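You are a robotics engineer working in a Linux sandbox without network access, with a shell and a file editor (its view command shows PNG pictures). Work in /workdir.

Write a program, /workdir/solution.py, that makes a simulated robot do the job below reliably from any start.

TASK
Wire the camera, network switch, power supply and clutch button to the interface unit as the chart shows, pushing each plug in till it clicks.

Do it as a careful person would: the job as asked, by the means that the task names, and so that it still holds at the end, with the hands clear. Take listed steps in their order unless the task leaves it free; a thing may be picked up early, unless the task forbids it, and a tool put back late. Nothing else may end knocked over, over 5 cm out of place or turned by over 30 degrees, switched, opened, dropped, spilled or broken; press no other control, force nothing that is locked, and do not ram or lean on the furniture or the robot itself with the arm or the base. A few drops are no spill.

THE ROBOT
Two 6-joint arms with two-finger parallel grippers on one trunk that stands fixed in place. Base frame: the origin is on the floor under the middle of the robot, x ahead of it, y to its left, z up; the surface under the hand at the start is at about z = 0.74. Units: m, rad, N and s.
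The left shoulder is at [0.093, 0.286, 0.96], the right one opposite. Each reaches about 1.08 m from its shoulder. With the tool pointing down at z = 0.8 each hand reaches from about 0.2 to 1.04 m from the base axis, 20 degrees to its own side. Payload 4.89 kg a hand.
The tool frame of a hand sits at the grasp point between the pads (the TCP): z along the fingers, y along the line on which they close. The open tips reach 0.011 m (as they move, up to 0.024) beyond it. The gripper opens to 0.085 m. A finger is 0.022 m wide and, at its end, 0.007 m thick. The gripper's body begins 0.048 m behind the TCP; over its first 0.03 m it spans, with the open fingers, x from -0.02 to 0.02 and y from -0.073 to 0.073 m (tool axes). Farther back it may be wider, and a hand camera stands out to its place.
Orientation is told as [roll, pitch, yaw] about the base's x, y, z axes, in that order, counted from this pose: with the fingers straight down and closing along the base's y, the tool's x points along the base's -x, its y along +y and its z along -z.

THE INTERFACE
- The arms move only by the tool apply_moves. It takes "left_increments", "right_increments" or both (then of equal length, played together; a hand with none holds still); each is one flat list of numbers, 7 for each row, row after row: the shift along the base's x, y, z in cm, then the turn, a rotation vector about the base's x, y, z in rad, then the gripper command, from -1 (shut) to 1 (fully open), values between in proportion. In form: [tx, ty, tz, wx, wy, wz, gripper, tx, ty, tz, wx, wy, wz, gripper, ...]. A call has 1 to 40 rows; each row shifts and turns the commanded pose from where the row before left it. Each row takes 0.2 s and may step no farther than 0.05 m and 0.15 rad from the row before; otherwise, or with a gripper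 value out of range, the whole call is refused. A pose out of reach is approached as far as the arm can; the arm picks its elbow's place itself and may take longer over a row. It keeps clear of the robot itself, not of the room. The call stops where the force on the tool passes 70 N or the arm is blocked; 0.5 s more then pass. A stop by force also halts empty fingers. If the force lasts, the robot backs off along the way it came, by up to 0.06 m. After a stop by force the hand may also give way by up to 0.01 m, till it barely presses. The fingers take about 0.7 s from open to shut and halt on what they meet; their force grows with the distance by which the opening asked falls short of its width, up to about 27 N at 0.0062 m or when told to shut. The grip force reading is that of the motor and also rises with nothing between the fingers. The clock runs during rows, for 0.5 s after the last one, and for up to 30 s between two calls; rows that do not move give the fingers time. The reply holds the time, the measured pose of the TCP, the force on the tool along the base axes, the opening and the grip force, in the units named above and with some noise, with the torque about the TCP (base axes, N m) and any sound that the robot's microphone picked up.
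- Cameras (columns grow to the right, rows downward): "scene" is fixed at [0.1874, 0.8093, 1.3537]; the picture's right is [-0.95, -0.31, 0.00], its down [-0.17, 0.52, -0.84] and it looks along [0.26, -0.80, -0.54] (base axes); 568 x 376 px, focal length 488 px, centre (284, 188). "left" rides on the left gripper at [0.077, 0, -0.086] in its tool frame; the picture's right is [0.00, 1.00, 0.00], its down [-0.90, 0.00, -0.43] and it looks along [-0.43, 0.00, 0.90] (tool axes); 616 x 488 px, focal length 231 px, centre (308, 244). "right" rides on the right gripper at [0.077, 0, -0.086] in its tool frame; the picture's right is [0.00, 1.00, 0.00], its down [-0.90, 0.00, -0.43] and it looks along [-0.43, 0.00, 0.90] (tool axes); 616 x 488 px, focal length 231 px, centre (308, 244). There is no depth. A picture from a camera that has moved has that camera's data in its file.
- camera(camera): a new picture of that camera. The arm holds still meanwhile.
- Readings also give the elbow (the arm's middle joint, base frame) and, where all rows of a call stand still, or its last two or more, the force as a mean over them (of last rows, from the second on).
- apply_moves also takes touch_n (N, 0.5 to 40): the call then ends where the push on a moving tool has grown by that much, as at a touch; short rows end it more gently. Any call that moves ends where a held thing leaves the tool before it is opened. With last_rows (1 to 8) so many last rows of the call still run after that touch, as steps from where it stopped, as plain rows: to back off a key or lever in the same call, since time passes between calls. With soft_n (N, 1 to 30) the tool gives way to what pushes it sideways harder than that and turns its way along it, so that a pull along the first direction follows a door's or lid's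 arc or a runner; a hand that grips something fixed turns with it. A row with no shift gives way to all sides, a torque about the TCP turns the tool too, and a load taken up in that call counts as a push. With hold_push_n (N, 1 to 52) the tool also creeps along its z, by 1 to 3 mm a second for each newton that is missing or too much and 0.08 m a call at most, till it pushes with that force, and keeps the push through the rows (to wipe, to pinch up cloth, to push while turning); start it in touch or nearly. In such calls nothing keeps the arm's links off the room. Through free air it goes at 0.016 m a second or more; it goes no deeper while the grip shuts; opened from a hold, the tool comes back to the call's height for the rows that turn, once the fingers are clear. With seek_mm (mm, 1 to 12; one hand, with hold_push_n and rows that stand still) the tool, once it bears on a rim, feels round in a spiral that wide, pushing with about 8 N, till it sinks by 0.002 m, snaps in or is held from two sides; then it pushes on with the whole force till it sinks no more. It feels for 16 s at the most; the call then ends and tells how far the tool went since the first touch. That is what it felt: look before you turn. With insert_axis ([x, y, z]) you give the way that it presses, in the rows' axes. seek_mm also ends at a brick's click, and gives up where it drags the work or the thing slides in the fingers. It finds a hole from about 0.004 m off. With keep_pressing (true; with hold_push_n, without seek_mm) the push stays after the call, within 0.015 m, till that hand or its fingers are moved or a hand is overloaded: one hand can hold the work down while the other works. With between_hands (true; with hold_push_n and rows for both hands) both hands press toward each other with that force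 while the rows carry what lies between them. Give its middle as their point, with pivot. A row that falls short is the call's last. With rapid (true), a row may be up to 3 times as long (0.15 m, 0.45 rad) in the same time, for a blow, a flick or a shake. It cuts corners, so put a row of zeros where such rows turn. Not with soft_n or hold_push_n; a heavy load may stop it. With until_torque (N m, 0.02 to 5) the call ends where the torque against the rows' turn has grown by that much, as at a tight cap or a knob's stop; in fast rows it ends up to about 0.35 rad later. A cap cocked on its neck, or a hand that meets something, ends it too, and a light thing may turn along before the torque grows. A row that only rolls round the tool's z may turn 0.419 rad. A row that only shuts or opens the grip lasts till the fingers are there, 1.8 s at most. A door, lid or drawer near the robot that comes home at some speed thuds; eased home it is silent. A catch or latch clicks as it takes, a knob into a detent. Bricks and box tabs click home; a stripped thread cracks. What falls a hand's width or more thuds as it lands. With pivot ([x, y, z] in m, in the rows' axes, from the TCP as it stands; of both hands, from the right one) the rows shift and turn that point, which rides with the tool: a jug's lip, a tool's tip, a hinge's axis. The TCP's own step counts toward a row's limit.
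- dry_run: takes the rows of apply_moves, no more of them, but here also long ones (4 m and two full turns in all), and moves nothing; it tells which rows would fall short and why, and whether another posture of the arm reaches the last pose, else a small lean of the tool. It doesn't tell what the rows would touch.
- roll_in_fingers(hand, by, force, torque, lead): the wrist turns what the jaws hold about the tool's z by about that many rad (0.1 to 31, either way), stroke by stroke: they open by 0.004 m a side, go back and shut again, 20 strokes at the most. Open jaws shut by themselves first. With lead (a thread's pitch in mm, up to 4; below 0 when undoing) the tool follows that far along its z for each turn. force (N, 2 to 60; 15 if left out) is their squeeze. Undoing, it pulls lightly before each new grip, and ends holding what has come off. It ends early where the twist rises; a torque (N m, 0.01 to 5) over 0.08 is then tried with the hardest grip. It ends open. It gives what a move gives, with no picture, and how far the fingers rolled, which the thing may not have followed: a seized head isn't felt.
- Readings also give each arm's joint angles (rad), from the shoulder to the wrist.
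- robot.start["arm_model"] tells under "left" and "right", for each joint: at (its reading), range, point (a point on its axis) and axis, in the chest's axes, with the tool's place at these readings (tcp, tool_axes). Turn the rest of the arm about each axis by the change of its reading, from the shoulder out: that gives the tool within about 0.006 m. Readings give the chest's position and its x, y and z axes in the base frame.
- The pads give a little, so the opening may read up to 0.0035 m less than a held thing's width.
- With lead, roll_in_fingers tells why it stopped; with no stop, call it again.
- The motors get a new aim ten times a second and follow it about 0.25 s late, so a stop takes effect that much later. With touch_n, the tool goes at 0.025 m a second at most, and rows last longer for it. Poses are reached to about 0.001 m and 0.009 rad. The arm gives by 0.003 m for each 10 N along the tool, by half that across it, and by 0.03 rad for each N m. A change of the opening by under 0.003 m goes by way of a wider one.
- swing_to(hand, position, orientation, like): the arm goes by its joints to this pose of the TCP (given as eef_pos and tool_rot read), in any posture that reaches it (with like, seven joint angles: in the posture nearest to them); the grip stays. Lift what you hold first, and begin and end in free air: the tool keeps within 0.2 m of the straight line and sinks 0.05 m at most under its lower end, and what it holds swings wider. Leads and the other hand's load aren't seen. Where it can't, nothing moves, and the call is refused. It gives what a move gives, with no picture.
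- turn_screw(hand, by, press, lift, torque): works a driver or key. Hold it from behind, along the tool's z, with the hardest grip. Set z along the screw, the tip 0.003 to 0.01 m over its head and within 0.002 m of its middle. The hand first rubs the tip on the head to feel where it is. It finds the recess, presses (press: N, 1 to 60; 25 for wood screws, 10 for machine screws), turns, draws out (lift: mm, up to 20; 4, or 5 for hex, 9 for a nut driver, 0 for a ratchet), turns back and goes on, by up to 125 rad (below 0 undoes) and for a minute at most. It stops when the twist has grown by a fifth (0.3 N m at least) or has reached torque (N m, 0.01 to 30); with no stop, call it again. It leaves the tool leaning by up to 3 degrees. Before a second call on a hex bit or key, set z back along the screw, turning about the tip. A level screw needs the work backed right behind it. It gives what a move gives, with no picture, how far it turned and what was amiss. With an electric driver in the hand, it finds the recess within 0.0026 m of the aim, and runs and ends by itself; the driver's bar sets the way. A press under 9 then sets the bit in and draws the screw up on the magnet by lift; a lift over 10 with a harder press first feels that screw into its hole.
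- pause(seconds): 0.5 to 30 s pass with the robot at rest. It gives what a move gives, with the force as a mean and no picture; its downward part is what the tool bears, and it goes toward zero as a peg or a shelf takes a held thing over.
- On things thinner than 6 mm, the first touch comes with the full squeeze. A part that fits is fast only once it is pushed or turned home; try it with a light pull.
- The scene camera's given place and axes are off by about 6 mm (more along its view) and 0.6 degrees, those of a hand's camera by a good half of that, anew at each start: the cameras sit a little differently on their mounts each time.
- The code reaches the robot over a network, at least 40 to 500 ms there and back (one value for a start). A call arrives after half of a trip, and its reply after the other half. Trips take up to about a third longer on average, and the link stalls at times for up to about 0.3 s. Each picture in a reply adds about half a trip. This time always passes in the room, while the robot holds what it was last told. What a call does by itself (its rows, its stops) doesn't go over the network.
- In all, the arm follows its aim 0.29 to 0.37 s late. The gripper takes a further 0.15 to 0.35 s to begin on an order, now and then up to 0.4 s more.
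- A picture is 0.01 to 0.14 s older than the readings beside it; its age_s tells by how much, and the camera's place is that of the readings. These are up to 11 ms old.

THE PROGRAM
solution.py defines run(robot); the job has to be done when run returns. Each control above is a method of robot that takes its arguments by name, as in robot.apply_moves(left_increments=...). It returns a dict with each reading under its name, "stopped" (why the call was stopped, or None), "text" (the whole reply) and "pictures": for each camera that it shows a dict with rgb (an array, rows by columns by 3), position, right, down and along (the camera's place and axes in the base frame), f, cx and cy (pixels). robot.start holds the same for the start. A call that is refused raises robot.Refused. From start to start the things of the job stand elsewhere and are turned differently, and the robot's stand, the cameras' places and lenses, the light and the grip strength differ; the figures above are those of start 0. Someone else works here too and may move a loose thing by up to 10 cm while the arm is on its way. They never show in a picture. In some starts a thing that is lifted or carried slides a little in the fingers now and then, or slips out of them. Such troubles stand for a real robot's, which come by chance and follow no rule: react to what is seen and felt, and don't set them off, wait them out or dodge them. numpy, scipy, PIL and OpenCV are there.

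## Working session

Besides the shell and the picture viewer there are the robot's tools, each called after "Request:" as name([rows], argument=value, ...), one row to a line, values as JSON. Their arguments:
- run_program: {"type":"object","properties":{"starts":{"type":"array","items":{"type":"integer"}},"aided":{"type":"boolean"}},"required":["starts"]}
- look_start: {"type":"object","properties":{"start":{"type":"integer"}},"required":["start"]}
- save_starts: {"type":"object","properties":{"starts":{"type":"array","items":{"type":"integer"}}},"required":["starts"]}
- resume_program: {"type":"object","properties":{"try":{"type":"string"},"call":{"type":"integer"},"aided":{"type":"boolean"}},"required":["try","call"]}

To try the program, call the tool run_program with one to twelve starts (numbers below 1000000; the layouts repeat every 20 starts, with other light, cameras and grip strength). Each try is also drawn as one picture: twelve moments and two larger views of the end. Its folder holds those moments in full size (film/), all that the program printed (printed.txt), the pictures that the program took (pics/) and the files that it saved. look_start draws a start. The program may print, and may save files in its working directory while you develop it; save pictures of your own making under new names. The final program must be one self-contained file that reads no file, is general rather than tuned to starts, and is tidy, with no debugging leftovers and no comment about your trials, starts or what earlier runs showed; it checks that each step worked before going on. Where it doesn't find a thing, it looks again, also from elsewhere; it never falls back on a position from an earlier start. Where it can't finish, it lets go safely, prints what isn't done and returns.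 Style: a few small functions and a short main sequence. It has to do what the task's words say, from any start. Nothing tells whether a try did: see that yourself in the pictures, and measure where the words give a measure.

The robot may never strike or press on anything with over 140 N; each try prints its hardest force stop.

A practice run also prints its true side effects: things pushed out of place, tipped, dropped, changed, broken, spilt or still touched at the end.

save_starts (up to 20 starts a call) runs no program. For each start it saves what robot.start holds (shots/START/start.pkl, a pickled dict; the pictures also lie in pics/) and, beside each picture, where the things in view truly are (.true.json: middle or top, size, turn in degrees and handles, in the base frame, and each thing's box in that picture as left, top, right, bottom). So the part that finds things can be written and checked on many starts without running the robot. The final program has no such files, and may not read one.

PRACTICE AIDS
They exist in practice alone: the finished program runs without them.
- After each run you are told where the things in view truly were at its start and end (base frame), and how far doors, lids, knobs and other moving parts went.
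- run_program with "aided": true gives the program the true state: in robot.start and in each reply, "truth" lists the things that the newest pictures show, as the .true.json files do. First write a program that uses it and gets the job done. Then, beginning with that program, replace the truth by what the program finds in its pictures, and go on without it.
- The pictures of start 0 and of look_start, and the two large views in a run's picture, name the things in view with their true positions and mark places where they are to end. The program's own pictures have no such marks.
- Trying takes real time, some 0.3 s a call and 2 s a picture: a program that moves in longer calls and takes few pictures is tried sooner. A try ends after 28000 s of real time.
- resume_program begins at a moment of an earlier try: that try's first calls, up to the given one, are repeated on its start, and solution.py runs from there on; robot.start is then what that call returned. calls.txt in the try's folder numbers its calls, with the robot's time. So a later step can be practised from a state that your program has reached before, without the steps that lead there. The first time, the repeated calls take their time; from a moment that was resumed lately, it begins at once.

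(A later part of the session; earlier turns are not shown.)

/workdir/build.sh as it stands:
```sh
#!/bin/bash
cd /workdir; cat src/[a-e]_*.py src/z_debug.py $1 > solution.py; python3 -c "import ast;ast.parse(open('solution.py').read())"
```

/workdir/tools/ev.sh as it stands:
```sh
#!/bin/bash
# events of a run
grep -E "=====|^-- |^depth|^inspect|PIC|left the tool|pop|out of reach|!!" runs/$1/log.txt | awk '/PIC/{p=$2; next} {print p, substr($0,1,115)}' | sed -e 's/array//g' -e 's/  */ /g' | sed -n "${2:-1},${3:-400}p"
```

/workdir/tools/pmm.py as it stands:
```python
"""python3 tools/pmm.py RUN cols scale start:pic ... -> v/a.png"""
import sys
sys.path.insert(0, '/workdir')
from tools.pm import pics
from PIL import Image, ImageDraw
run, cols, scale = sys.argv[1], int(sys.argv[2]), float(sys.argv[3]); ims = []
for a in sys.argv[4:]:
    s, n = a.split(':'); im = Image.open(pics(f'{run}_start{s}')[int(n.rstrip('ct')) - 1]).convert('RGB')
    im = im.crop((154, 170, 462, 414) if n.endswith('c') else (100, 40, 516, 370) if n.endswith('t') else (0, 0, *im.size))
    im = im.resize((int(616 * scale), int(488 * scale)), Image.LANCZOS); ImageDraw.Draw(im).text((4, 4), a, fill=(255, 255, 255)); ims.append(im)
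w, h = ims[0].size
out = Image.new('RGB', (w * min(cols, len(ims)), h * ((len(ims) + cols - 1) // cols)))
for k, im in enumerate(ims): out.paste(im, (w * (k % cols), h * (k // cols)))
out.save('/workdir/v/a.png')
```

```bash
cd /workdir; python3 tools/brief.py 035 | cut -c1-250; python3 tools/swing.py plug 035 | cut -c1-130; python3 tools/liftland.py 035
```

```text
1 |Y: Pd21 ok Pu25 ok |B: Pd29 ok Pu33 ok |R: L0 L0 Bd41 d L Pu49 ok Pd53 ok |G: L Bd61 d0 d Pu66 ok Pd70 ok
2 |Y: L Pd25 ok Pu29 ok |B: Pd33 ok Pu37 ok |R: L Pd45 ok Pu49 ok |G: L Bd57 d Bu61 Bd62 L Bu68 Pd69 ok Pu73 ok
3 |Y: Pd21 ok Pu25 ok |B: Pd29 ok Pu33 ok |R: L Pd41 ok Pu45 ok |G: L Pd53 ok Pu57 ok
5 |Y: Pd21 ok Pu25 ok |B: L Bd33 d Pu37 ok Bd41 d Bd45 d Pd49 ok |R: L Pd57 ok Pu61 ok |G: L Pd69 ok Pu73 ok
7 |Y: Pd21 ok Pu25 ok |B: Bd29 d Pu33 ok Pd37 ok |R: L Pd45 ok Pu49 ok |G: L Pd57 ok Pu61 ok
8 |Y: Pd21 ok Pu25 ok |B: Pd29 ok Pu33 ok |R: L Pd41 ok Pu45 ok |G: L Pd53 ok Pu57 ok
9 |Y: Pd21 ok Pu25 ok |B: Bd29 d Pu33 ok Pd37 ok |R: L Pd45 ok Pu49 ok |G: L Pd57 ok Pu61 ok
11 |Y: L0 L Pd27 ok Bu31 d Pu35 x tx tok |B: Pd39 ok Pu43 ok |R: L Pd51 ok Pu55 ok |G: L Pd63 ok Pu67 ok
13 |Y: Pd21 ok Pru25 ok |B: L Pd33 ok Pu37 STOP#150 Pu40 ok |R: L Pd48 ok Pu52 ok |G: L Pd60 ok Bu64 d Pu68 ok
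16 OOR#21 |Y: Pd21 ok Pu25 ok |B: Pd29 ok Pu33 ok |R: L Pd41 ok Pu45 ok |G: L Pd53 ok Bu57 d Pu61 ok
18 |Y: Pd21 ok Pu25 ok |B: Bd29 d Pu33 ok Pd37 ok |R: L Pd45 ok Pu49 ok |G: L Pd57 ok Pu61 ok
19 |Y: Pd21 ok Pu25 ok |B: Bd29 d Pu33 ok Pd37 ok |R: L Pd45 ok Pu49 ok |G: L Pd57 ok Bu61 d Pu65 ok
48
035_start7    blue   unit   me [-0.161 -0.061]   91 | other [-0.211 -0.124] -> [-0.236 -0.112] moved 0.028
035_start1    green  unit   me [-0.138 -0.022]  -71 | other [-0.221 -0.013] -> [-0.226 -0.025] moved 0.013
035_start19   blue   unit   me [-0.121  0.032]   91 | other [-0.199  0.045] -> [-0.199  0.053] moved 0.008
035_start5    blue   unit   me [-0.129  0.03 ]   94 | other [-0.185  0.031] -> [-0.186  0.038] moved 0.007
035_start1    red    unit   me [-0.104 -0.037]  -73 | other [-0.171 -0.069] -> [-0.173 -0.134] moved 0.065
035_start18   blue   unit   me [-0.218 -0.019]   97 | other [-0.174  0.004] -> [-0.172  0.022] moved 0.018
035_start2    blue   device me [-0.224 -0.107]  101 | other [-0.191 -0.082] -> [-0.166 -0.051] moved 0.040
035_start8    blue   device me [-0.215 -0.145]   78 | other [-0.167 -0.156] -> [-0.165 -0.136] moved 0.020
035_start19   green  device me [-0.21  -0.038]  -77 | other [-0.164 -0.107] -> [-0.163 -0.107] moved 0.001
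035_start3    blue   device me [-0.224 -0.149]   88 | other [-0.185 -0.127] -> [-0.161 -0.102] moved 0.034
035_start9    blue   unit   me [-0.099 -0.021]   90 | other [-0.158  0.032] -> [-0.155  0.048] moved 0.016
035_start18   green  device me [-0.214 -0.029]  -77 | other [-0.174 -0.049] -> [-0.151 -0.053] moved 0.024
035_start1    blue   device me [-0.246 -0.161]   93 | other [-0.145 -0.029] -> [-0.148 -0.049] moved 0.019
035_start13   green  device me [-0.213 -0.037] -108 | other [-0.166 -0.069] -> [-0.146 -0.094] moved 0.032
035_start7    green  device me [-0.212 -0.041]  -91 | other [-0.175 -0.039] -> [-0.145 -0.049] moved 0.031
035_start7    red    device me [-0.228 -0.014]  -89 | other [-0.193 -0.045] -> [-0.14  -0.058] moved 0.055
035_start2    yellow device me [-0.202  0.03 ]   78 | other [-0.132  0.02 ] -> [-0.137  0.034] moved 0.015
035_start8    red    device me [-0.23  -0.012]  -87 | other [-0.181 -0.045] -> [-0.133 -0.049] moved 0.049
035_start18   red    device me [-0.221  0.005] -112 | other [-0.13  -0.209] -> [-0.131 -0.223] moved 0.015
035_start3    red    device me [-0.232 -0.003]  -82 | other [-0.162 -0.044] -> [-0.127 -0.041] moved 0.035
035_start3    green  device me [-0.181 -0.04 ]  -92 | other [-0.139 -0.008] -> [-0.113 -0.012] moved 0.026
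035_start8    green  device me [-0.186 -0.038]  -89 | other [-0.138 -0.012] -> [-0.112 -0.014] moved 0.026
035_start11   blue   device me [-0.215 -0.132]  118 | other [-0.134 -0.165] -> [-0.109 -0.123] moved 0.048
035_start16   blue   device me [-0.197 -0.059]   83 | other [-0.161 -0.037] -> [-0.108 -0.018] moved 0.056
035_start13   blue   device me [-0.179  0.027]   90 | other [-0.135  0.004] -> [-0.107  0.026] moved 0.036
035_start16   green  device me [-0.176 -0.039] -101 | other [-0.12  -0.088] -> [-0.106 -0.101] moved 0.019
035_start5    red    device me [-0.215 -0.024]  -78 | other [-0.137 -0.057] -> [-0.105 -0.058] moved 0.032
035_start2    red    device me [-0.207 -0.025]  -78 | other [-0.14  -0.039] -> [-0.104 -0.045] moved 0.036
035_start2    green  device me [-0.213  0.01 ]  -57 | other [-0.13  -0.085] -> [-0.104 -0.112] moved 0.037
035_start11   red    device me [-0.204 -0.033]  -83 | other [-0.138 -0.04 ] -> [-0.101 -0.046] moved 0.038
035_start9    red    device me [-0.207 -0.033]  -86 | other [-0.137 -0.04 ] -> [-0.1   -0.048] moved 0.038
035_start9    green  device me [-0.188 -0.031] -106 | other [-0.122 -0.013] -> [-0.097 -0.015] moved 0.025
035_start11   green  device me [-0.16  -0.109]  -91 | other [-0.121  0.002] -> [-0.096 -0.011] moved 0.028
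035_start5    green  device me [-0.193 -0.025] -111 | other [-0.127 -0.015] -> [-0.093 -0.026] moved 0.035
035_start13   red    device me [-0.196 -0.032]  -88 | other [-0.125 -0.016] -> [-0.093 -0.026] moved 0.034
035_start7    yellow device me [-0.146 -0.075]   62 | other [-0.102 -0.099] -> [-0.089 -0.094] moved 0.014
035_start19   red    device me [-0.18  -0.031]  -90 | other [-0.129 -0.016] -> [-0.088 -0.03 ] moved 0.044
035_start18   yellow device me [-0.107 -0.194]   63 | other [-0.051 -0.216] -> [-0.087 -0.143] moved 0.082
035_start16   red    device me [-0.169 -0.058]  -92 | other [-0.131 -0.051] -> [-0.085 -0.067] moved 0.049
035_start11   yellow device me [-0.175  0.101]   94 | other [-0.094  0.036] -> [-0.077  0.042] moved 0.018
035_start5    yellow device me [-0.12  -0.156]  111 | other [-0.073 -0.138] -> [-0.053 -0.114] moved 0.031
035_start19   yellow device me [-0.13  -0.071]   94 | other [-0.08  -0.067] -> [-0.051 -0.059] moved 0.030
035_start3    yellow device me [-0.171 -0.056]   64 | other [-0.126 -0.078] -> [-0.043 -0.008] moved 0.109
035_start16   yellow device me [-0.105 -0.072]  109 | other [-0.056 -0.057] -> [-0.037 -0.033] moved 0.031
035_start1    yellow device me [-0.101 -0.129]   96 | other [-0.051 -0.124] -> [-0.035 -0.11 ] moved 0.021
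035_start9    yellow device me [-0.098 -0.145]   80 | other [-0.049 -0.154] -> [-0.035 -0.14 ] moved 0.019
035_start13   yellow device me [-0.096 -0.15 ]   90 | other [-0.045 -0.151] -> [-0.032 -0.136] moved 0.020
035_start8    yellow device me [-0.089 -0.009]   94 | other [-0.039 -0.006] -> [-0.027  0.003] moved 0.015
yellow
  035_start2    face 0.615 off 0.005 line -0.180 x -0.203 -0.132 y 0.030 0.020 yaw   78   96 
  035_start11   face 0.666 off 0.052 line -0.180 x -0.175 -0.094 y 0.100 0.036 yaw   94   86 
blue
  035_start5    face 0.615 off 0.002 line -0.180 x -0.182 -0.169 y 0.031 -0.016 yaw   87  120 B
  035_start13   face 0.615 off 0.002 line -0.180 x -0.179 -0.135 y 0.027 0.004 yaw   90   96 
red
  035_start3    face 0.515 off 0.002 line -0.180 x -0.232 -0.162 y 0.003 0.044 yaw  -82  -81 
  035_start8    face 0.515 off 0.002 line -0.180 x -0.230 -0.181 y 0.011 0.045 yaw  -87  -89 
  035_start7    face 0.515 off 0.002 line -0.180 x -0.228 -0.193 y 0.014 0.045 yaw  -89  -92 
  035_start18   face 0.565 off 0.119 line -0.180 x -0.221 -0.147 y -0.005 -0.076 yaw -112  169 
  035_start5    face 0.615 off 0.025 line -0.180 x -0.215 -0.137 y 0.024 0.057 yaw  -78  -86 
  035_start9    face 0.565 off 0.013 line -0.180 x -0.208 -0.137 y 0.033 0.040 yaw  -86  -90 
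  035_start2    face 0.615 off 0.013 line -0.180 x -0.207 -0.140 y 0.025 0.039 yaw  -78  -89 
  035_start11   face 0.666 off 0.013 line -0.180 x -0.204 -0.138 y 0.032 0.040 yaw  -83  -92 
  035_start13   face 0.615 off 0.002 line -0.180 x -0.196 -0.125 y 0.032 0.016 yaw  -88 -100 
  035_start19   face 0.614 off 0.002 line -0.180 x -0.180 -0.129 y 0.030 0.016 yaw  -90  -90 
  035_start1    face 0.515 off 0.023 line -0.180 x -0.171 -0.112 y 0.069 -0.006 yaw  -91   99 
  035_start16   face 0.465 off 0.025 line -0.140 x -0.169 -0.131 y 0.058 0.051 yaw  -92  -95 
green
  035_start1    face 0.515 off 0.003 line -0.180 x -0.221 -0.195 y 0.013 0.039 yaw  -87  -77 B
  035_start18   face 0.565 off 0.015 line -0.180 x -0.214 -0.174 y 0.029 0.049 yaw  -77  -82 
  035_start2    face 0.615 off 0.045 line -0.180 x -0.214 -0.130 y -0.011 0.085 yaw  -56  -48 B
  035_start13   face 0.615 off 0.015 line -0.180 x -0.213 -0.166 y 0.037 0.069 yaw -108 -101 
  035_start7    face 0.515 off 0.003 line -0.180 x -0.212 -0.175 y 0.041 0.039 yaw  -90  -91 
  035_start19   face 0.614 off 0.051 line -0.180 x -0.210 -0.164 y 0.038 0.107 yaw  -77  -90 
  035_start2    face 0.615 off 0.063 line -0.180 x -0.203 -0.174 y 0.045 -0.083 yaw -118   88 B
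  035_start5    face 0.615 off 0.003 line -0.180 x -0.193 -0.127 y 0.024 0.015 yaw -111  -90 
  035_start9    face 0.565 off 0.003 line -0.180 x -0.188 -0.122 y 0.031 0.013 yaw -107 -114 
  035_start8    face 0.515 off 0.003 line -0.180 x -0.185 -0.138 y 0.037 0.012 yaw  -89  -97 
  035_start3    face 0.515 off 0.003 line -0.180 x -0.181 -0.139 y 0.039 0.008 yaw  -92  -99 
  035_start16   face 0.465 off 0.027 line -0.140 x -0.176 -0.120 y 0.039 0.088 yaw -102 -107 
  035_start11   face 0.666 off 0.045 line -0.180 x -0.160 -0.121 y 0.109 -0.002 yaw  -92 -104 
```

```bash
cd /workdir; python3 tools/pmm.py 035 4 0.66 7:29 7:32 9:29 9:32 18:29 19:29 2:56 2:60 2:67 1:41 1:44 1:48; python3 tools/swing.py shift 035 | cut -c1-170; tools/ev.sh 035_start2 | sed -n '/green/,$p' | cut -c1-150
```

```text
8
035_start1    green  loose -0.012 me [-0.195 -0.04 ]  -76 -> [-0.14 -0.02] turn    7 | other [-0.221 -0.013] -> [-0.221 -0.013] moved 0.000
035_start7    blue   loose  0.066 me [-0.179 -0.113]  107 -> [-0.16 -0.06] turn  -15 | other [-0.19  -0.142] -> [-0.211 -0.124] moved 0.028
035_start19   blue   loose  0.030 me [-0.182  0.024]   95 -> [-0.12  0.03] turn   -3 | other [-0.198  0.045] -> [-0.199  0.045] moved 0.001
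035_start5    blue   loose  0.030 me [-0.169 -0.016]  118 -> [-0.13  0.03] turn  -26 | other [-0.182  0.031] -> [-0.185  0.031] moved 0.003
035_start18   blue   loose  0.030 me [-0.155 -0.021]   97 -> [-0.22 -0.02] turn   -5 | other [-0.173 -0.001] -> [-0.174  0.004] moved 0.005
035_start9    blue   loose  0.030 me [-0.143  0.015]   84 -> [-0.1  -0.02] turn    8 | other [-0.157  0.032] -> [-0.158  0.032] moved 0.001
035_start1    red    loose  0.030 me [-0.221  0.005]  -57 -> [-0.15 -0.06] turn  -12 | other [-0.199  0.003] -> [-0.133 -0.017] moved 0.070
035_start2    green  loose  0.078 me [-0.203 -0.045] -118 -> [-0.12 -0.02] turn   26 | other [-0.166 -0.115] -> [-0.119  0.089] moved 0.210
PIC52 ===== found green 2 of 2
PIC54 -- traced 65 43.5 [0.5744 0.1396 0.743 ]
PIC54 -- drag right [0.553 0.1796 0.743 ] [1.0946 0.35 0. ] 1 4 0.063
PIC54 -- moved True
PIC56 ===== found green 2 of 2
PIC57 ===== ('green', 'device') BLOCKED
PIC58 -- drag right [ 0.4432 -0.0715 0.743 ] [1.4904 0. 0. ] 4 0 (0.078, ([ 0.4951, -0.1205, 0.747 ]), np.f
PIC58 -- moved True
PIC60 ===== found green 2 of 2
PIC61 ===== ('green', 'unit') BLOCKED
PIC62 ===== ('green', 'device') BLOCKED
PIC65 -- traced 65 43.5 [0.5083 0.0468 0.743 ]
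PIC65 -- drag right [0.5143 0.0536 0.743 ] [1.1289 0. 0. ] 1 4 0.04500000000000001
PIC65 -- moved True
PIC67 ===== found green 2 of 2
PIC68 ===== ('green', 'unit') BLOCKED
PIC69 ===== ('green', 'device') ('right', ([-0.988, 0.1 , 0. ]))
PIC71 depth [ 0.0142 0.0002 -0.0004] snap
PIC72 ===== found green 1 of 1
PIC73 ===== ('green', 'unit') ('right', ([0.956, 0.1 , 0. ]))
PIC75 depth [0.0141 0.0002 0.0001] snap
PIC76 inspect ('red', 'device') 0.9 [0.1142 0.4278 0.0075]
PIC76 inspect ('green', 'device') 0.89 [0.5143 0.1877 0.0003]
PIC77 inspect ('yellow', 'unit') 0.88 [-0.3033 0.879 0.0195]
PIC77 inspect ('blue', 'unit') 0.87 [0.0484 0.3301 0.0095]
PIC77 inspect ('red', 'unit') 0.89 [0.7142 0.1744 0.0019]
PIC77 inspect ('green', 'unit') 0.89 [0.3561 0.1567 0.0034]
PIC78 inspect ('yellow', 'device') 0.9 [-0.8209 0.1134 0.001 ]
PIC78 inspect ('blue', 'device') 0.84 [1.164 0.5049 0.0096]
```

View /workdir/v/a.png

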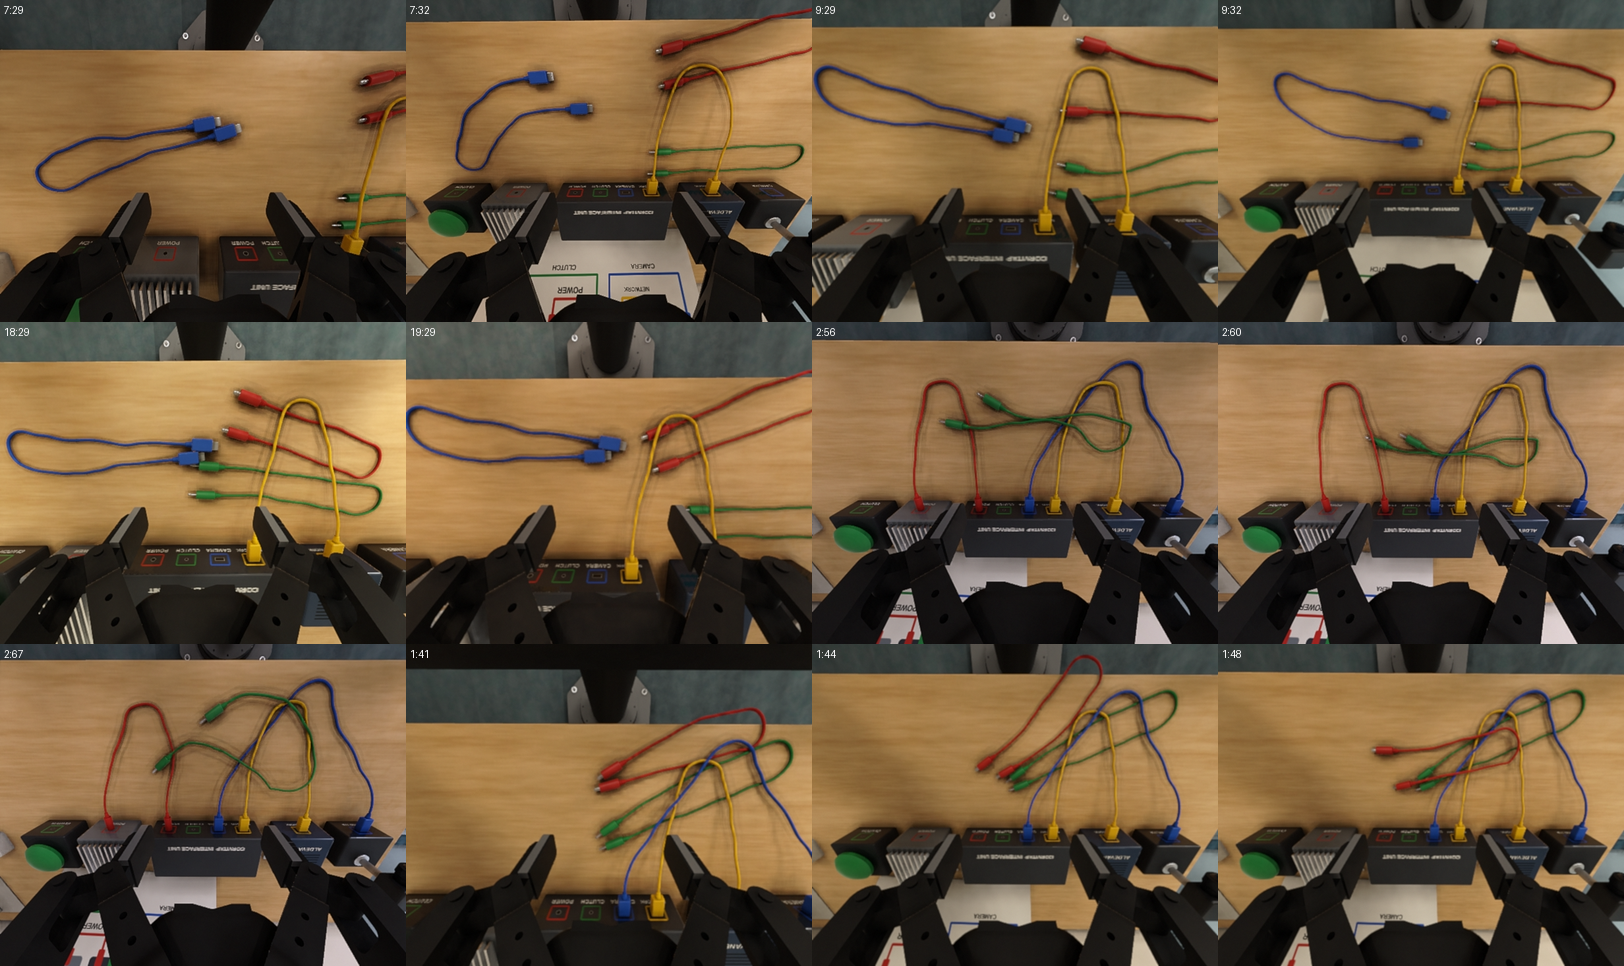

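```bash
cd /workdir; python3 tools/pmm.py 035 3 0.8 1:20 1:28 1:32 1:36 1:40 1:42; grep -E "edge" runs/0{25,28,30,34,35}_*/log.txt | awk -F'[/:]' '{split($2,a,"_start"); n=split($4,b," "); k=a[2]%20" "a[1]; r[k]=r[k]" "sprintf("%.3f%s",b[2],substr(b[3],1,1))} END{for(k in r) print k, r[k]}' | sort -n | cut -c1-150 | awk '$2>=30'
```

```text
1 030  0.226F 0.204F 0.110F 0.061F -0.006T 0.038T
1 035  0.206F 0.184F 0.140F 0.039F -0.017T -0.020T 0.024T
2 034  0.076F 0.075T 0.095F 0.059F 0.084T 0.222T 0.076F 0.076T 0.095F 0.059F 0.087T 0.222T 0.075F 0.075T 0.095F 0.059F 0.088T 0.222T 0.076F 0.076T 0.0
2 035  0.075F 0.075T 0.094F 0.061F 0.087T 0.222T
3 035  0.135F 0.099F 0.099F 0.048F 0.024T 0.157T
5 030  0.232F 0.186F 0.083F 0.033F 0.039T 0.127T 0.232F 0.186F 0.079F 0.028F 0.022T 0.120T
5 035  0.212F 0.166F 0.062F 0.002F 0.013T 0.100T
6 030  0.125F 0.125F 0.044F 0.022F -0.006F 0.020T 0.089T
7 030  0.061F 0.059F 0.156F 0.095F 0.000T 0.217T
7 035  0.040F 0.039F 0.106F 0.095F 0.124F 0.074F 0.034T 0.196T
8 030  0.232F 0.217F 0.193F 0.165F 0.173F 0.128F 0.101F 0.050F 0.005T 0.176T
8 035  0.212F 0.196F 0.079F 0.028F -0.013T 0.156T
9 035  0.154F 0.153F 0.049F 0.048F 0.063F 0.063F 0.082T 0.168T
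11 030  0.132T 0.055T 0.049T 0.022T 0.219T 0.133T 0.126F 0.112F 0.118F 0.109F 0.017T 0.163T
11 035  0.113T 0.151F 0.070F 0.003T 0.144T
13 035  0.191F 0.185F 0.085F 0.020F 0.096T 0.223T
16 035  0.229F 0.182F 0.073F 0.061F 0.035T 0.172T
17 030  0.186F 0.178F 0.121F 0.072F 0.003F 0.155T
18 035  0.147F 0.102F 0.090F 0.090F 0.066F 0.075F 0.097T 0.177T
19 030  0.193F 0.175F 0.086F 0.059F 0.038T 0.258T
19 035  0.172F 0.155F 0.038F 0.037F 0.096F 0.081F 0.041T 0.239T
```

View /workdir/v/a.png

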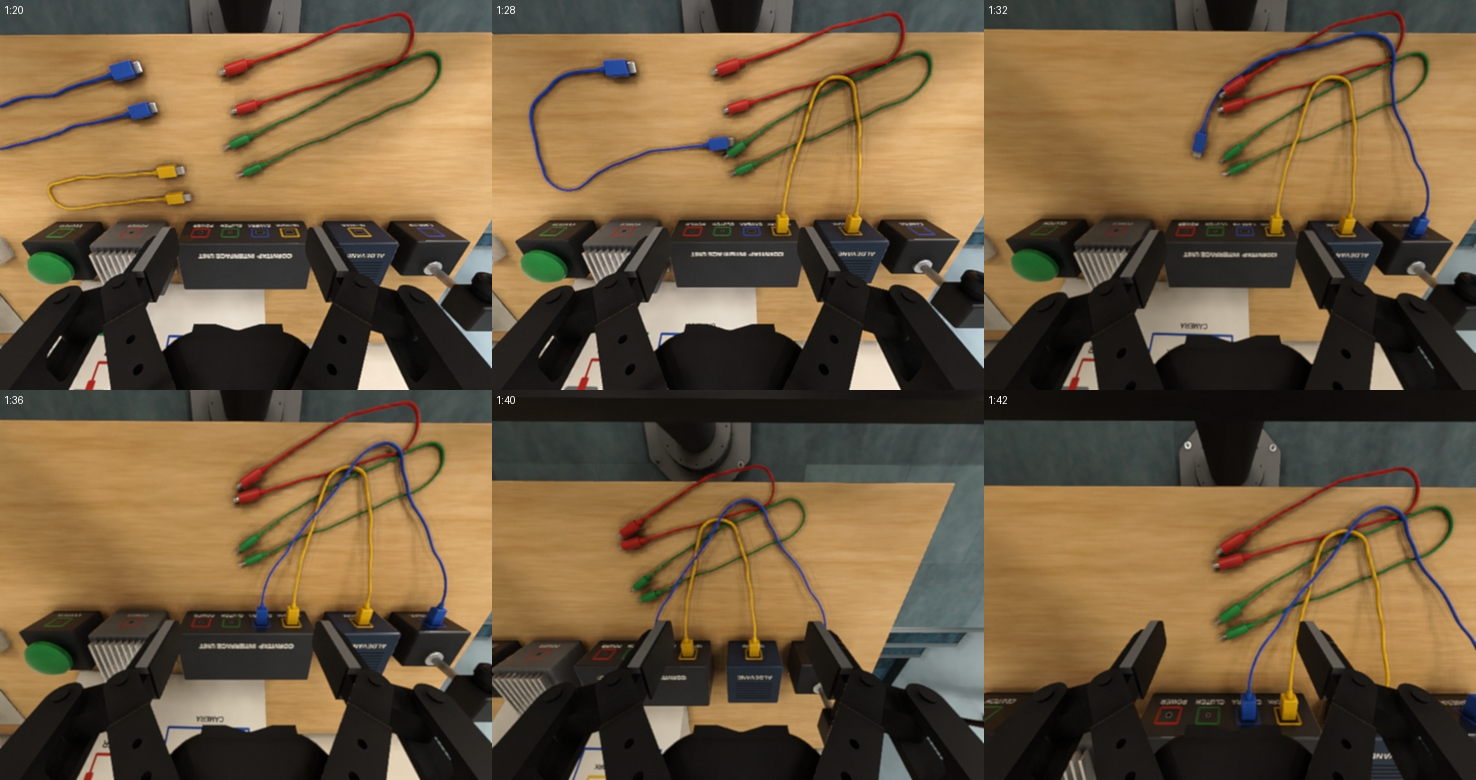

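```bash
cd /workdir; cp -r src src_v036; ./build.sh
```

```text
(no output)
```

Request:
run_program(starts=[200,201,202,203,204,205,206,207,208,209,210,211], aided=true)

```text
start 200: the program ran to its end; ended at 543 s after 310 calls; force stops 0; side effects: none; picture: runs/036_start200/film.png
truly, at the start (base frame, m): blue lead middle [0.416, -0.094, 0.743]; blue plug middle [0.387, 0.067, 0.747], turned 19.0 degrees; blue plug middle [0.339, 0.05, 0.747], turned 19.0 degrees; yellow lead middle [0.495, -0.057, 0.743]; yellow plug middle [0.499, 0.078, 0.747], turned 9.0 degrees; yellow plug middle [0.449, 0.071, 0.747], turned 9.0 degrees; red lead middle [0.376, 0.28, 0.743]; red plug middle [0.391, 0.147, 0.747], turned 176.0 degrees; red plug middle [0.341, 0.151, 0.747], turned 176.0 degrees; green lead middle [0.5, 0.353, 0.743]; green plug middle [0.539, 0.191, 0.747], turned -175.0 degrees; green plug middle [0.489, 0.187, 0.747], turned -175.0 degrees; wiring chart middle [0.837, 0.067, 0.873], turned -84.0 degrees
truly, at the end (base frame, m): blue lead middle [0.408, 0.269, 0.755]; blue plug middle [0.549, 0.126, 0.78], turned -90.0 degrees; blue plug middle [0.549, 0.424, 0.781], turned -89.0 degrees; yellow lead middle [0.422, 0.239, 0.76]; yellow plug middle [0.551, 0.178, 0.78], turned -91.0 degrees; yellow plug middle [0.551, 0.3, 0.78], turned -90.0 degrees; red lead middle [0.422, -0.034, 0.759]; red plug middle [0.549, 0.022, 0.781], turned -91.0 degrees; red plug middle [0.55, -0.1, 0.78], turned -91.0 degrees; green lead middle [0.407, -0.071, 0.757]; green plug middle [0.552, 0.074, 0.78], turned -90.0 degrees; green plug middle [0.552, -0.225, 0.78], turned -90.0 degrees; toothed slide middle [0.375, -0.651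, 0.76], turned -90.0 degrees; new pinion middle [0.4, -0.55, 0.751], turned -90.0 degrees; thumb nut middle [0.53, -0.54, 0.747], turned -90.0 degrees; thumb nut middle [0.53, -0.48, 0.747], turned -90.0 degrees

start 201: the program ran to its end; ended at 663 s after 315 calls; force stops 0; side effects: none; picture: runs/036_start201/film.png
truly, at the start (base frame, m): blue lead middle [0.33, -0.316, 0.743]; blue plug middle [0.321, -0.153, 0.747], turned 12.0 degrees; blue plug middle [0.272, -0.163, 0.747], turned 12.0 degrees; yellow lead middle [0.453, -0.258, 0.743]; yellow plug middle [0.463, -0.123, 0.747], turned 6.0 degrees; yellow plug middle [0.413, -0.128, 0.747], turned 6.0 degrees; red lead middle [0.257, 0.122, 0.743]; red plug middle [0.316, 0.003, 0.747], turned -164.0 degrees; red plug middle [0.268, -0.011, 0.747], turned -164.0 degrees; green lead middle [0.322, 0.149, 0.743]; green plug middle [0.412, 0.01, 0.747], turned -156.0 degrees; green plug middle [0.366, -0.011, 0.747], turned -156.0 degrees; wiring chart middle [0.783, -0.171, 0.873], turned -92.0 degrees
truly, at the end (base frame, m): blue lead middle [0.358, 0.17, 0.754]; blue plug middle [0.499, 0.026, 0.78], turned -90.0 degrees; blue plug middle [0.499, 0.325, 0.78], turned -89.0 degrees; yellow lead middle [0.372, 0.138, 0.759]; yellow plug middle [0.501, 0.078, 0.78], turned -90.0 degrees; yellow plug middle [0.501, 0.2, 0.78], turned -90.0 degrees; red lead middle [0.373, -0.135, 0.759]; red plug middle [0.5, -0.078, 0.78], turned -90.0 degrees; red plug middle [0.5, -0.2, 0.78], turned -89.0 degrees; green lead middle [0.359, -0.177, 0.76]; green plug middle [0.502, -0.325, 0.78], turned 90.0 degrees; green plug middle [0.502, -0.026, 0.78], turned 90.0 degrees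; thumb nut middle [0.48, -0.58, 0.747], turned -90.0 degrees; thumb nut middle [0.48, -0.64, 0.747], turned -90.0 degrees; new pinion middle [0.35, -0.65, 0.751], turned -90.0 degrees; gear cover middle [0.58, -0.59, 0.76], turned -90.0 degrees

start 202: the program ran to its end; ended at 624 s after 306 calls; force stops 0; side effects: none; picture: runs/036_start202/film.png
truly, at the start (base frame, m): blue lead middle [0.484, -0.334, 0.743]; blue plug middle [0.427, -0.18, 0.747], turned 28.0 degrees; blue plug middle [0.384, -0.206, 0.747], turned 30.0 degrees; yellow lead middle [0.473, -0.317, 0.745]; yellow plug middle [0.572, -0.225, 0.747], turned -33.0 degrees; yellow plug middle [0.531, -0.195, 0.747], turned -37.0 degrees; red lead middle [0.425, 0.108, 0.743]; red plug middle [0.423, -0.025, 0.747], turned 169.0 degrees; red plug middle [0.374, -0.015, 0.747], turned 169.0 degrees; green lead middle [0.568, 0.072, 0.743]; green plug middle [0.55, -0.096, 0.747], turned 146.0 degrees; green plug middle [0.509, -0.068, 0.747], turned 146.0 degrees; wiring chart middle [0.878, -0.285, 0.873], turned -95.0 degrees
truly, at the end (base frame, m): blue lead middle [0.458, 0.07, 0.755]; blue plug middle [0.599, -0.074, 0.78], turned -91.0 degrees; blue plug middle [0.599, 0.225, 0.78], turned -90.0 degrees; yellow lead middle [0.472, 0.044, 0.758]; yellow plug middle [0.601, -0.022, 0.78], turned -90.0 degrees; yellow plug middle [0.601, 0.1, 0.78], turned -90.0 degrees; red lead middle [0.473, -0.234, 0.758]; red plug middle [0.6, -0.178, 0.78], turned -90.0 degrees; red plug middle [0.6, -0.3, 0.78], turned -90.0 degrees; green lead middle [0.461, -0.292, 0.757]; green plug middle [0.602, -0.126, 0.78], turned -90.0 degrees; green plug middle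 [0.602, -0.425, 0.78], turned -90.0 degrees; new pinion middle [0.45, -0.75, 0.751], turned -90.0 degrees; thumb nut middle [0.58, -0.68, 0.747], turned -90.0 degrees; thumb nut middle [0.58, -0.74, 0.747], turned -90.0 degrees; toothed slide middle [0.425, -0.851, 0.76], turned -90.0 degrees

start 203: the program ran to its end; ended at 737 s after 352 calls; force stops 0; side effects: none; picture: runs/036_start203/film.png
truly, at the start (base frame, m): blue lead middle [0.309, -0.261, 0.743]; blue plug middle [0.341, -0.101, 0.747], turned -3.0 degrees; blue plug middle [0.291, -0.099, 0.747], turned -3.0 degrees; yellow lead middle [0.374, -0.14, 0.743]; yellow plug middle [0.389, -0.027, 0.747], turned -26.0 degrees; yellow plug middle [0.344, -0.006, 0.747], turned -26.0 degrees; red lead middle [0.291, 0.229, 0.743]; red plug middle [0.309, 0.097, 0.747], turned 177.0 degrees; red plug middle [0.259, 0.099, 0.747], turned 177.0 degrees; green lead middle [0.391, 0.328, 0.743]; green plug middle [0.447, 0.171, 0.747], turned -169.0 degrees; green plug middle [0.397, 0.162, 0.747], turned -169.0 degrees; light switch rocker middle [0.935, 0.3, 1.123], turned to 7.0 degrees (shut -7.0, open 7.0); wiring chart middle [0.818, 0.023, 0.873], turned -88.0 degrees
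truly, at the end (base frame, m): blue lead middle [0.358, 0.226, 0.756]; blue plug middle [0.499, 0.076, 0.78], turned -91.0 degrees; blue plug middle [0.499, 0.375, 0.78], turned -90.0 degrees; yellow lead middle [0.383, 0.158, 0.758]; yellow plug middle [0.501, 0.128, 0.78], turned -90.0 degrees; yellow plug middle [0.501, 0.25, 0.78], turned -90.0 degrees; red lead middle [0.372, -0.09, 0.762]; red plug middle [0.5, -0.15, 0.78], turned 90.0 degrees; red plug middle [0.5, -0.028, 0.78], turned 90.0 degrees; green lead middle [0.357, -0.118, 0.756]; green plug middle [0.502, 0.024, 0.78], turned -90.0 degrees; green plug middle [0.502, -0.275, 0.78], turned -90.0 degrees; thumb nut middle [0.48, -0.59, 0.747], turned -90.0 degrees; new pinion middle [0.35, -0.6, 0.751], turned -90.0 degrees; thumb nut middle [0.48, -0.53, 0.747], turned -90.0 degrees; toothed slide middle [0.325, -0.701, 0.76], turned -90.0 degrees
truly, parts that move: light switch rocker turns from -7 (shut) to 7 (open) degrees: 7 at the start, 7 to 7 on the way, 7 at the end

start 204: the program ran to its end; ended at 602 s after 311 calls; force stops 0; side effects: none; picture: runs/036_start204/film.png
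truly, at the start (base frame, m): blue lead middle [0.352, -0.326, 0.743]; blue plug middle [0.397, -0.169, 0.747], turned -7.0 degrees; blue plug middle [0.347, -0.163, 0.747], turned -7.0 degrees; yellow lead middle [0.521, -0.317, 0.743]; yellow plug middle [0.495, -0.181, 0.747], turned 36.0 degrees; yellow plug middle [0.454, -0.21, 0.747], turned 36.0 degrees; red lead middle [0.463, 0.226, 0.743]; red plug middle [0.512, 0.101, 0.747], turned -169.0 degrees; red plug middle [0.463, 0.092, 0.747], turned -169.0 degrees; green lead middle [0.414, 0.073, 0.743]; green plug middle [0.509, -0.064, 0.747], turned -154.0 degrees; green plug middle [0.464, -0.086, 0.747], turned -154.0 degrees; thumb nut middle [0.53, -0.68, 0.747], turned -90.0 degrees; wiring chart middle [0.838, -0.219, 0.873], turned -83.0 degrees; gear cover middle [0.63, -0.69, 0.76], turned -90.0 degrees
truly, at the end (base frame, m): blue lead middle [0.408, 0.076, 0.755]; blue plug middle [0.549, -0.074, 0.78], turned -91.0 degrees; blue plug middle [0.549, 0.225, 0.78], turned -90.0 degrees; yellow lead middle [0.424, 0.052, 0.757]; yellow plug middle [0.551, -0.022, 0.78], turned -90.0 degrees; yellow plug middle [0.551, 0.1, 0.78], turned -90.0 degrees; red lead middle [0.423, -0.233, 0.757]; red plug middle [0.55, -0.178, 0.78], turned -90.0 degrees; red plug middle [0.55, -0.3, 0.78], turned -90.0 degrees; green lead middle [0.409, -0.281, 0.757]; green plug middle [0.552, -0.126, 0.78], turned -90.0 degrees; green plug middle [0.552, -0.425, 0.78], turned -90.0 degrees; thumb nut middle [0.53, -0.68, 0.747], turned -90.0 degrees; new pinion middle [0.4, -0.75, 0.751], turned -90.0 degrees; thumb nut middle [0.53, -0.74, 0.747], turned -90.0 degrees; gear cover middle [0.63, -0.69, 0.76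], turned -90.0 degrees
truly, parts that move: light switch rocker turns from -7 (shut) to 7 (open) degrees: 7 at the start, 7 to 7 on the way, 7 at the end

start 205: the program ran to its end; ended at 689 s after 370 calls; force stops 0; side effects: none; picture: runs/036_start205/film.png
truly, at the start (base frame, m): blue lead middle [0.366, -0.222, 0.743]; blue plug middle [0.425, -0.069, 0.747], turned -12.0 degrees; blue plug middle [0.376, -0.059, 0.747], turned -12.0 degrees; yellow lead middle [0.557, -0.173, 0.743]; yellow plug middle [0.541, -0.037, 0.747], turned 22.0 degrees; yellow plug middle [0.494, -0.056, 0.747], turned 22.0 degrees; red lead middle [0.377, 0.229, 0.743]; red plug middle [0.414, 0.1, 0.747], turned -175.0 degrees; red plug middle [0.364, 0.095, 0.747], turned -175.0 degrees; green lead middle [0.446, 0.396, 0.743]; green plug middle [0.558, 0.274, 0.747], turned -146.0 degrees; green plug middle [0.516, 0.246, 0.747], turned -146.0 degrees
truly, at the end (base frame, m): blue lead middle [0.458, 0.277, 0.754]; blue plug middle [0.599, 0.127, 0.78], turned -92.0 degrees; blue plug middle [0.599, 0.424, 0.779], turned -89.0 degrees; yellow lead middle [0.492, 0.222, 0.762]; yellow plug middle [0.601, 0.178, 0.78], turned -90.0 degrees; yellow plug middle [0.601, 0.3, 0.78], turned -90.0 degrees; red lead middle [0.476, -0.017, 0.758]; red plug middle [0.6, 0.022, 0.78], turned -90.0 degrees; red plug middle [0.6, -0.1, 0.78], turned -90.0 degrees; green lead middle [0.457, -0.072, 0.757]; green plug middle [0.602, 0.074, 0.78], turned -90.0 degrees; green plug middle [0.602, -0.225, 0.78], turned -90.0 degrees; toothed slide middle [0.425, -0.651, 0.76], turned -90.0 degrees; new pinion middle [0.45, -0.55, 0.751], turned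 -90.0 degrees; thumb nut middle [0.58, -0.54, 0.747], turned -90.0 degrees; toothed slide middle [0.435, -0.769, 0.76], turned 90.0 degrees

start 206: the program ran to its end; ended at 761 s after 386 calls; force stops 0; side effects: none; picture: runs/036_start206/film.png
truly, at the start (base frame, m): blue lead middle [0.284, -0.303, 0.743]; blue plug middle [0.346, -0.151, 0.747], turned -13.0 degrees; blue plug middle [0.297, -0.14, 0.747], turned -13.0 degrees; yellow lead middle [0.389, -0.251, 0.743]; yellow plug middle [0.467, -0.14, 0.747], turned -24.0 degrees; yellow plug middle [0.421, -0.12, 0.747], turned -24.0 degrees; red lead middle [0.238, 0.079, 0.738]; red plug middle [0.326, -0.021, 0.747], turned -148.0 degrees; red plug middle [0.283, -0.047, 0.747], turned -148.0 degrees; green lead middle [0.367, 0.134, 0.743]; green plug middle [0.458, -0.006, 0.747], turned -156.0 degrees; green plug middle [0.412, -0.026, 0.747], turned -156.0 degrees; gear cover middle [0.58, -0.69, 0.76], turned -90.0 degrees; thumb nut middle [0.48, -0.68, 0.747], turned -90.0 degrees; thumb nut middle [0.48, -0.74, 0.747], turned -90.0 degrees; light switch rocker middle [0.935, 0.15, 1.123], turned to 7.0 degrees (shut -7.0, open 7.0)
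truly, at the end (base frame, m): blue lead middle [0.409, 0.025, 0.768]; blue plug middle [0.499, 0.224, 0.78], turned 94.0 degrees; blue plug middle [0.499, -0.074, 0.78], turned 90.0 degrees; yellow lead middle [0.373, 0.035, 0.755]; yellow plug middle [0.501, -0.022, 0.78], turned -90.0 degrees; yellow plug middle [0.501, 0.1, 0.78], turned -90.0 degrees; red lead middle [0.376, -0.224, 0.757]; red plug middle [0.499, -0.178, 0.781], turned -91.0 degrees; red plug middle [0.5, -0.3, 0.78], turned -90.0 degrees; green lead middle [0.408, -0.2, 0.77]; green plug middle [0.502, -0.126, 0.78], turned -90.0 degrees; green plug middle [0.502, -0.425, 0.78], turned -91.0 degrees; thumb nut middle [0.48, -0.68, 0.747], turned -90.0 degrees; thumb nut middle [0.48, -0.74, 0.747], turned -90.0 degrees; gear cover middle [0.58, -0.69, 0.76], turned -90.0 degrees; new pinion middle [0.35, -0.75, 0.751], turned -90.0 degrees
truly, parts that move: light switch rocker turns from -7 (shut) to 7 (open) degrees: 7 at the start, 7 to 7 on the way, 7 at the end

start 207: the program ran to its end; ended at 575 s after 308 calls; force stops 0; side effects: none; picture: runs/036_start207/film.png
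truly, at the start (base frame, m): blue lead middle [0.381, -0.268, 0.743]; blue plug middle [0.352, -0.107, 0.747], turned 19.0 degrees; blue plug middle [0.305, -0.124, 0.747], turned 19.0 degrees; yellow lead middle [0.331, -0.153, 0.747]; yellow plug middle [0.414, -0.049, 0.747], turned -28.0 degrees; yellow plug middle [0.369, -0.025, 0.747], turned -28.0 degrees; red lead middle [0.261, 0.273, 0.743]; red plug middle [0.314, 0.15, 0.747], turned -167.0 degrees; red plug middle [0.265, 0.139, 0.747], turned -167.0 degrees; green lead middle [0.458, 0.314, 0.743]; green plug middle [0.489, 0.152, 0.747], turned -178.0 degrees; green plug middle [0.439, 0.15, 0.747], turned -178.0 degrees; wiring chart middle [0.764, 0.028, 0.873], turned -88.0 degrees
truly, at the end (base frame, m): blue lead middle [0.358, 0.224, 0.755]; blue plug middle [0.499, 0.077, 0.78], turned -92.0 degrees; blue plug middle [0.499, 0.375, 0.781], turned -89.0 degrees; yellow lead middle [0.373, 0.183, 0.764]; yellow plug middle [0.502, 0.128, 0.78], turned -90.0 degrees; yellow plug middle [0.502, 0.25, 0.78], turned -90.0 degrees; red lead middle [0.372, -0.093, 0.764]; red plug middle [0.5, -0.15, 0.78], turned 90.0 degrees; red plug middle [0.499, -0.028, 0.781], turned 91.0 degrees; green lead middle [0.358, -0.119, 0.755]; green plug middle [0.502, 0.024, 0.78], turned -90.0 degrees; green plug middle [0.502, -0.275, 0.78], turned -90.0 degrees; thumb nut middle [0.48, -0.59, 0.747], turned -90.0 degrees; new pinion middle [0.35, -0.6, 0.751], turned -90.0 degrees; thumb nut middle [0.48, -0.53, 0.747], turned -90.0 degrees; toothed slide middle [0.325, -0.701, 0.76], turned -90.0 degrees

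start 208: the program ran to its end; ended at 570 s after 315 calls; force stops 0; side effects: none; picture: runs/036_start208/film.png
truly, at the start (base frame, m): blue lead middle [0.29, -0.259, 0.743]; blue plug middle [0.348, -0.106, 0.747], turned -12.0 degrees; blue plug middle [0.299, -0.096, 0.747], turned -12.0 degrees; yellow lead middle [0.46, -0.09, 0.743]; yellow plug middle [0.476, 0.044, 0.747], turned 4.0 degrees; yellow plug middle [0.426, 0.041, 0.747], turned 4.0 degrees; red lead middle [0.268, 0.226, 0.743]; red plug middle [0.34, 0.113, 0.747], turned -158.0 degrees; red plug middle [0.293, 0.094, 0.747], turned -158.0 degrees; green lead middle [0.399, 0.344, 0.743]; green plug middle [0.484, 0.202, 0.747], turned -158.0 degrees; green plug middle [0.437, 0.183, 0.747], turned -158.0 degrees; wiring chart middle [0.783, -0.089, 0.873], turned -96.0 degrees; gear cover middle [0.58, -0.54, 0.76], turned -90.0 degrees; thumb nut middle [0.48, -0.53, 0.747], turned -90.0 degrees
truly, at the end (base frame, m): blue lead middle [0.358, 0.224, 0.756]; blue plug middle [0.499, 0.076, 0.78], turned -90.0 degrees; blue plug middle [0.499, 0.375, 0.78], turned -89.0 degrees; yellow lead middle [0.372, 0.19, 0.758]; yellow plug middle [0.501, 0.128, 0.78], turned -90.0 degrees; yellow plug middle [0.502, 0.25, 0.78], turned -90.0 degrees; red lead middle [0.372, -0.088, 0.764]; red plug middle [0.5, -0.15, 0.78], turned 90.0 degrees; red plug middle [0.5, -0.028, 0.78], turned 90.0 degrees; green lead middle [0.357, -0.118, 0.755]; green plug middle [0.502, 0.024, 0.78], turned -90.0 degrees; green plug middle [0.502, -0.275, 0.78], turned -90.0 degrees; thumb nut middle [0.48, -0.59, 0.747], turned -90.0 degrees; new pinion middle [0.35, -0.6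, 0.751], turned -90.0 degrees; thumb nut middle [0.48, -0.53, 0.747], turned -90.0 degrees; toothed slide middle [0.325, -0.701, 0.76], turned -90.0 degrees

start 209: the program ran to its end; ended at 704 s after 309 calls; force stops 0; side effects: none; picture: runs/036_start209/film.png
truly, at the start (base frame, m): blue lead middle [0.372, -0.302, 0.743]; blue plug middle [0.376, -0.139, 0.747], turned 8.0 degrees; blue plug middle [0.326, -0.146, 0.747], turned 8.0 degrees; yellow lead middle [0.469, -0.38, 0.743]; yellow plug middle [0.516, -0.253, 0.747], turned -10.0 degrees; yellow plug middle [0.467, -0.244, 0.747], turned -10.0 degrees; red lead middle [0.367, 0.155, 0.743]; red plug middle [0.388, 0.023, 0.747], turned 178.0 degrees; red plug middle [0.338, 0.024, 0.747], turned 178.0 degrees; green lead middle [0.491, 0.181, 0.743]; green plug middle [0.524, 0.014, 0.747], turned 166.0 degrees; green plug middle [0.475, 0.026, 0.747], turned 166.0 degrees; gear cover middle [0.63, -0.69, 0.76], turned -90.0 degrees; thumb nut middle [0.53, -0.68, 0.747], turned -90.0 degrees; thumb nut middle [0.53, -0.74, 0.747], turned -90.0 degrees; new pinion middle [0.4, -0.75, 0.751], turned -90.0 degrees
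truly, at the end (base frame, m): blue lead middle [0.408, 0.074, 0.755]; blue plug middle [0.549, -0.074, 0.78], turned -91.0 degrees; blue plug middle [0.549, 0.224, 0.781], turned -88.0 degrees; yellow lead middle [0.423, 0.031, 0.759]; yellow plug middle [0.551, -0.022, 0.78], turned -90.0 degrees; yellow plug middle [0.552, 0.1, 0.78], turned -90.0 degrees; red lead middle [0.422, -0.241, 0.758]; red plug middle [0.549, -0.178, 0.781], turned -90.0 degrees; red plug middle [0.55, -0.3, 0.78], turned -90.0 degrees; green lead middle [0.407, -0.283, 0.756]; green plug middle [0.551, -0.126, 0.78], turned -90.0 degrees; green plug middle [0.552, -0.425, 0.78], turned -90.0 degrees; thumb nut middle [0.53, -0.68, 0.747], turned -90.0 degrees; new pinion middle [0.4, -0.75, 0.751], turned -90.0 degrees; thumb nut middle [0.53, -0.74, 0.747], turned -90.0 degrees; gear cover middle [0.63, -0.69, 0.76], turned -90.0 degrees

start 210: the program ran to its end; ended at 745 s after 346 calls; force stops 0; side effects: none; picture: runs/036_start210/film.png
truly, at the start (base frame, m): blue lead middle [0.383, -0.303, 0.743]; blue plug middle [0.438, -0.149, 0.747], turned -17.0 degrees; blue plug middle [0.389, -0.14, 0.747], turned -9.0 degrees; yellow lead middle [0.474, -0.259, 0.743]; yellow plug middle [0.548, -0.14, 0.747], turned -26.0 degrees; yellow plug middle [0.491, -0.128, 0.747], turned -21.0 degrees; red lead middle [0.396, 0.117, 0.743]; red plug middle [0.409, -0.016, 0.747], turned 175.0 degrees; red plug middle [0.36, -0.012, 0.747], turned 175.0 degrees; green lead middle [0.511, 0.236, 0.743]; green plug middle [0.546, 0.074, 0.747], turned -176.0 degrees; green plug middle [0.496, 0.07, 0.747], turned -176.0 degrees; thumb nut middle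 [0.58, -0.63, 0.747], turned -90.0 degrees; gear cover middle [0.68, -0.64, 0.76], turned -90.0 degrees
truly, at the end (base frame, m): blue lead middle [0.458, 0.119, 0.754]; blue plug middle [0.599, -0.024, 0.78], turned -90.0 degrees; blue plug middle [0.599, 0.275, 0.78], turned -89.0 degrees; yellow lead middle [0.473, 0.092, 0.758]; yellow plug middle [0.601, 0.028, 0.78], turned -90.0 degrees; yellow plug middle [0.602, 0.15, 0.78], turned -90.0 degrees; red lead middle [0.472, -0.185, 0.758]; red plug middle [0.6, -0.128, 0.78], turned -90.0 degrees; red plug middle [0.6, -0.25, 0.78], turned -90.0 degrees; green lead middle [0.456, -0.221, 0.757]; green plug middle [0.602, -0.076, 0.78], turned -90.0 degrees; green plug middle [0.602, -0.375, 0.78], turned -90.0 degrees; new pinion middle [0.45, -0.7, 0.751], turned -90.0 degrees; thumb nut middle [0.58, -0.63, 0.747], turned -90.0 degrees; toothed slide middle [0.425, -0.801, 0.76], turned -90.0 degrees; thumb nut middle [0.58, -0.69, 0.747], turned -90.0 degrees

start 211: the program ran to its end; ended at 636 s after 347 calls; force stops 0; side effects: none; picture: runs/036_start211/film.png
truly, at the start (base frame, m): blue lead middle [0.527, -0.259, 0.744]; blue plug middle [0.482, -0.101, 0.747], turned 17.0 degrees; blue plug middle [0.44, -0.123, 0.747], turned 26.0 degrees; yellow lead middle [0.544, -0.219, 0.743]; yellow plug middle [0.611, -0.104, 0.747], turned -13.0 degrees; yellow plug middle [0.565, -0.083, 0.747], turned -19.0 degrees; red lead middle [0.424, 0.147, 0.743]; red plug middle [0.483, 0.027, 0.747], turned -165.0 degrees; red plug middle [0.435, 0.014, 0.747], turned -165.0 degrees; green lead middle [0.563, 0.166, 0.743]; green plug middle [0.609, 0.007, 0.747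], turned -173.0 degrees; green plug middle [0.559, 0.001, 0.747], turned -173.0 degrees; wiring chart middle [0.961, -0.133, 0.873], turned -90.0 degrees
truly, at the end (base frame, m): blue lead middle [0.595, 0.139, 0.772]; blue plug middle [0.649, 0.325, 0.779], turned -90.0 degrees; blue plug middle [0.648, 0.025, 0.781], turned -89.0 degrees; yellow lead middle [0.524, 0.138, 0.755]; yellow plug middle [0.651, 0.078, 0.78], turned -91.0 degrees; yellow plug middle [0.652, 0.2, 0.78], turned -90.0 degrees; red lead middle [0.522, -0.133, 0.759]; red plug middle [0.65, -0.078, 0.78], turned -90.0 degrees; red plug middle [0.65, -0.2, 0.781], turned -92.0 degrees; green lead middle [0.506, -0.171, 0.758]; green plug middle [0.652, -0.026, 0.78], turned -90.0 degrees; green plug middle [0.652, -0.325, 0.78], turned -90.0 degrees; new pinion middle [0.5, -0.65, 0.751], turned -90.0 degrees; toothed slide middle [0.475, -0.751, 0.76], turned -90.0 degrees; thumb nut middle [0.63, -0.58, 0.747], turned -90.0 degrees; thumb nut middle [0.63, -0.64, 0.747], turned -90.0 degrees
```

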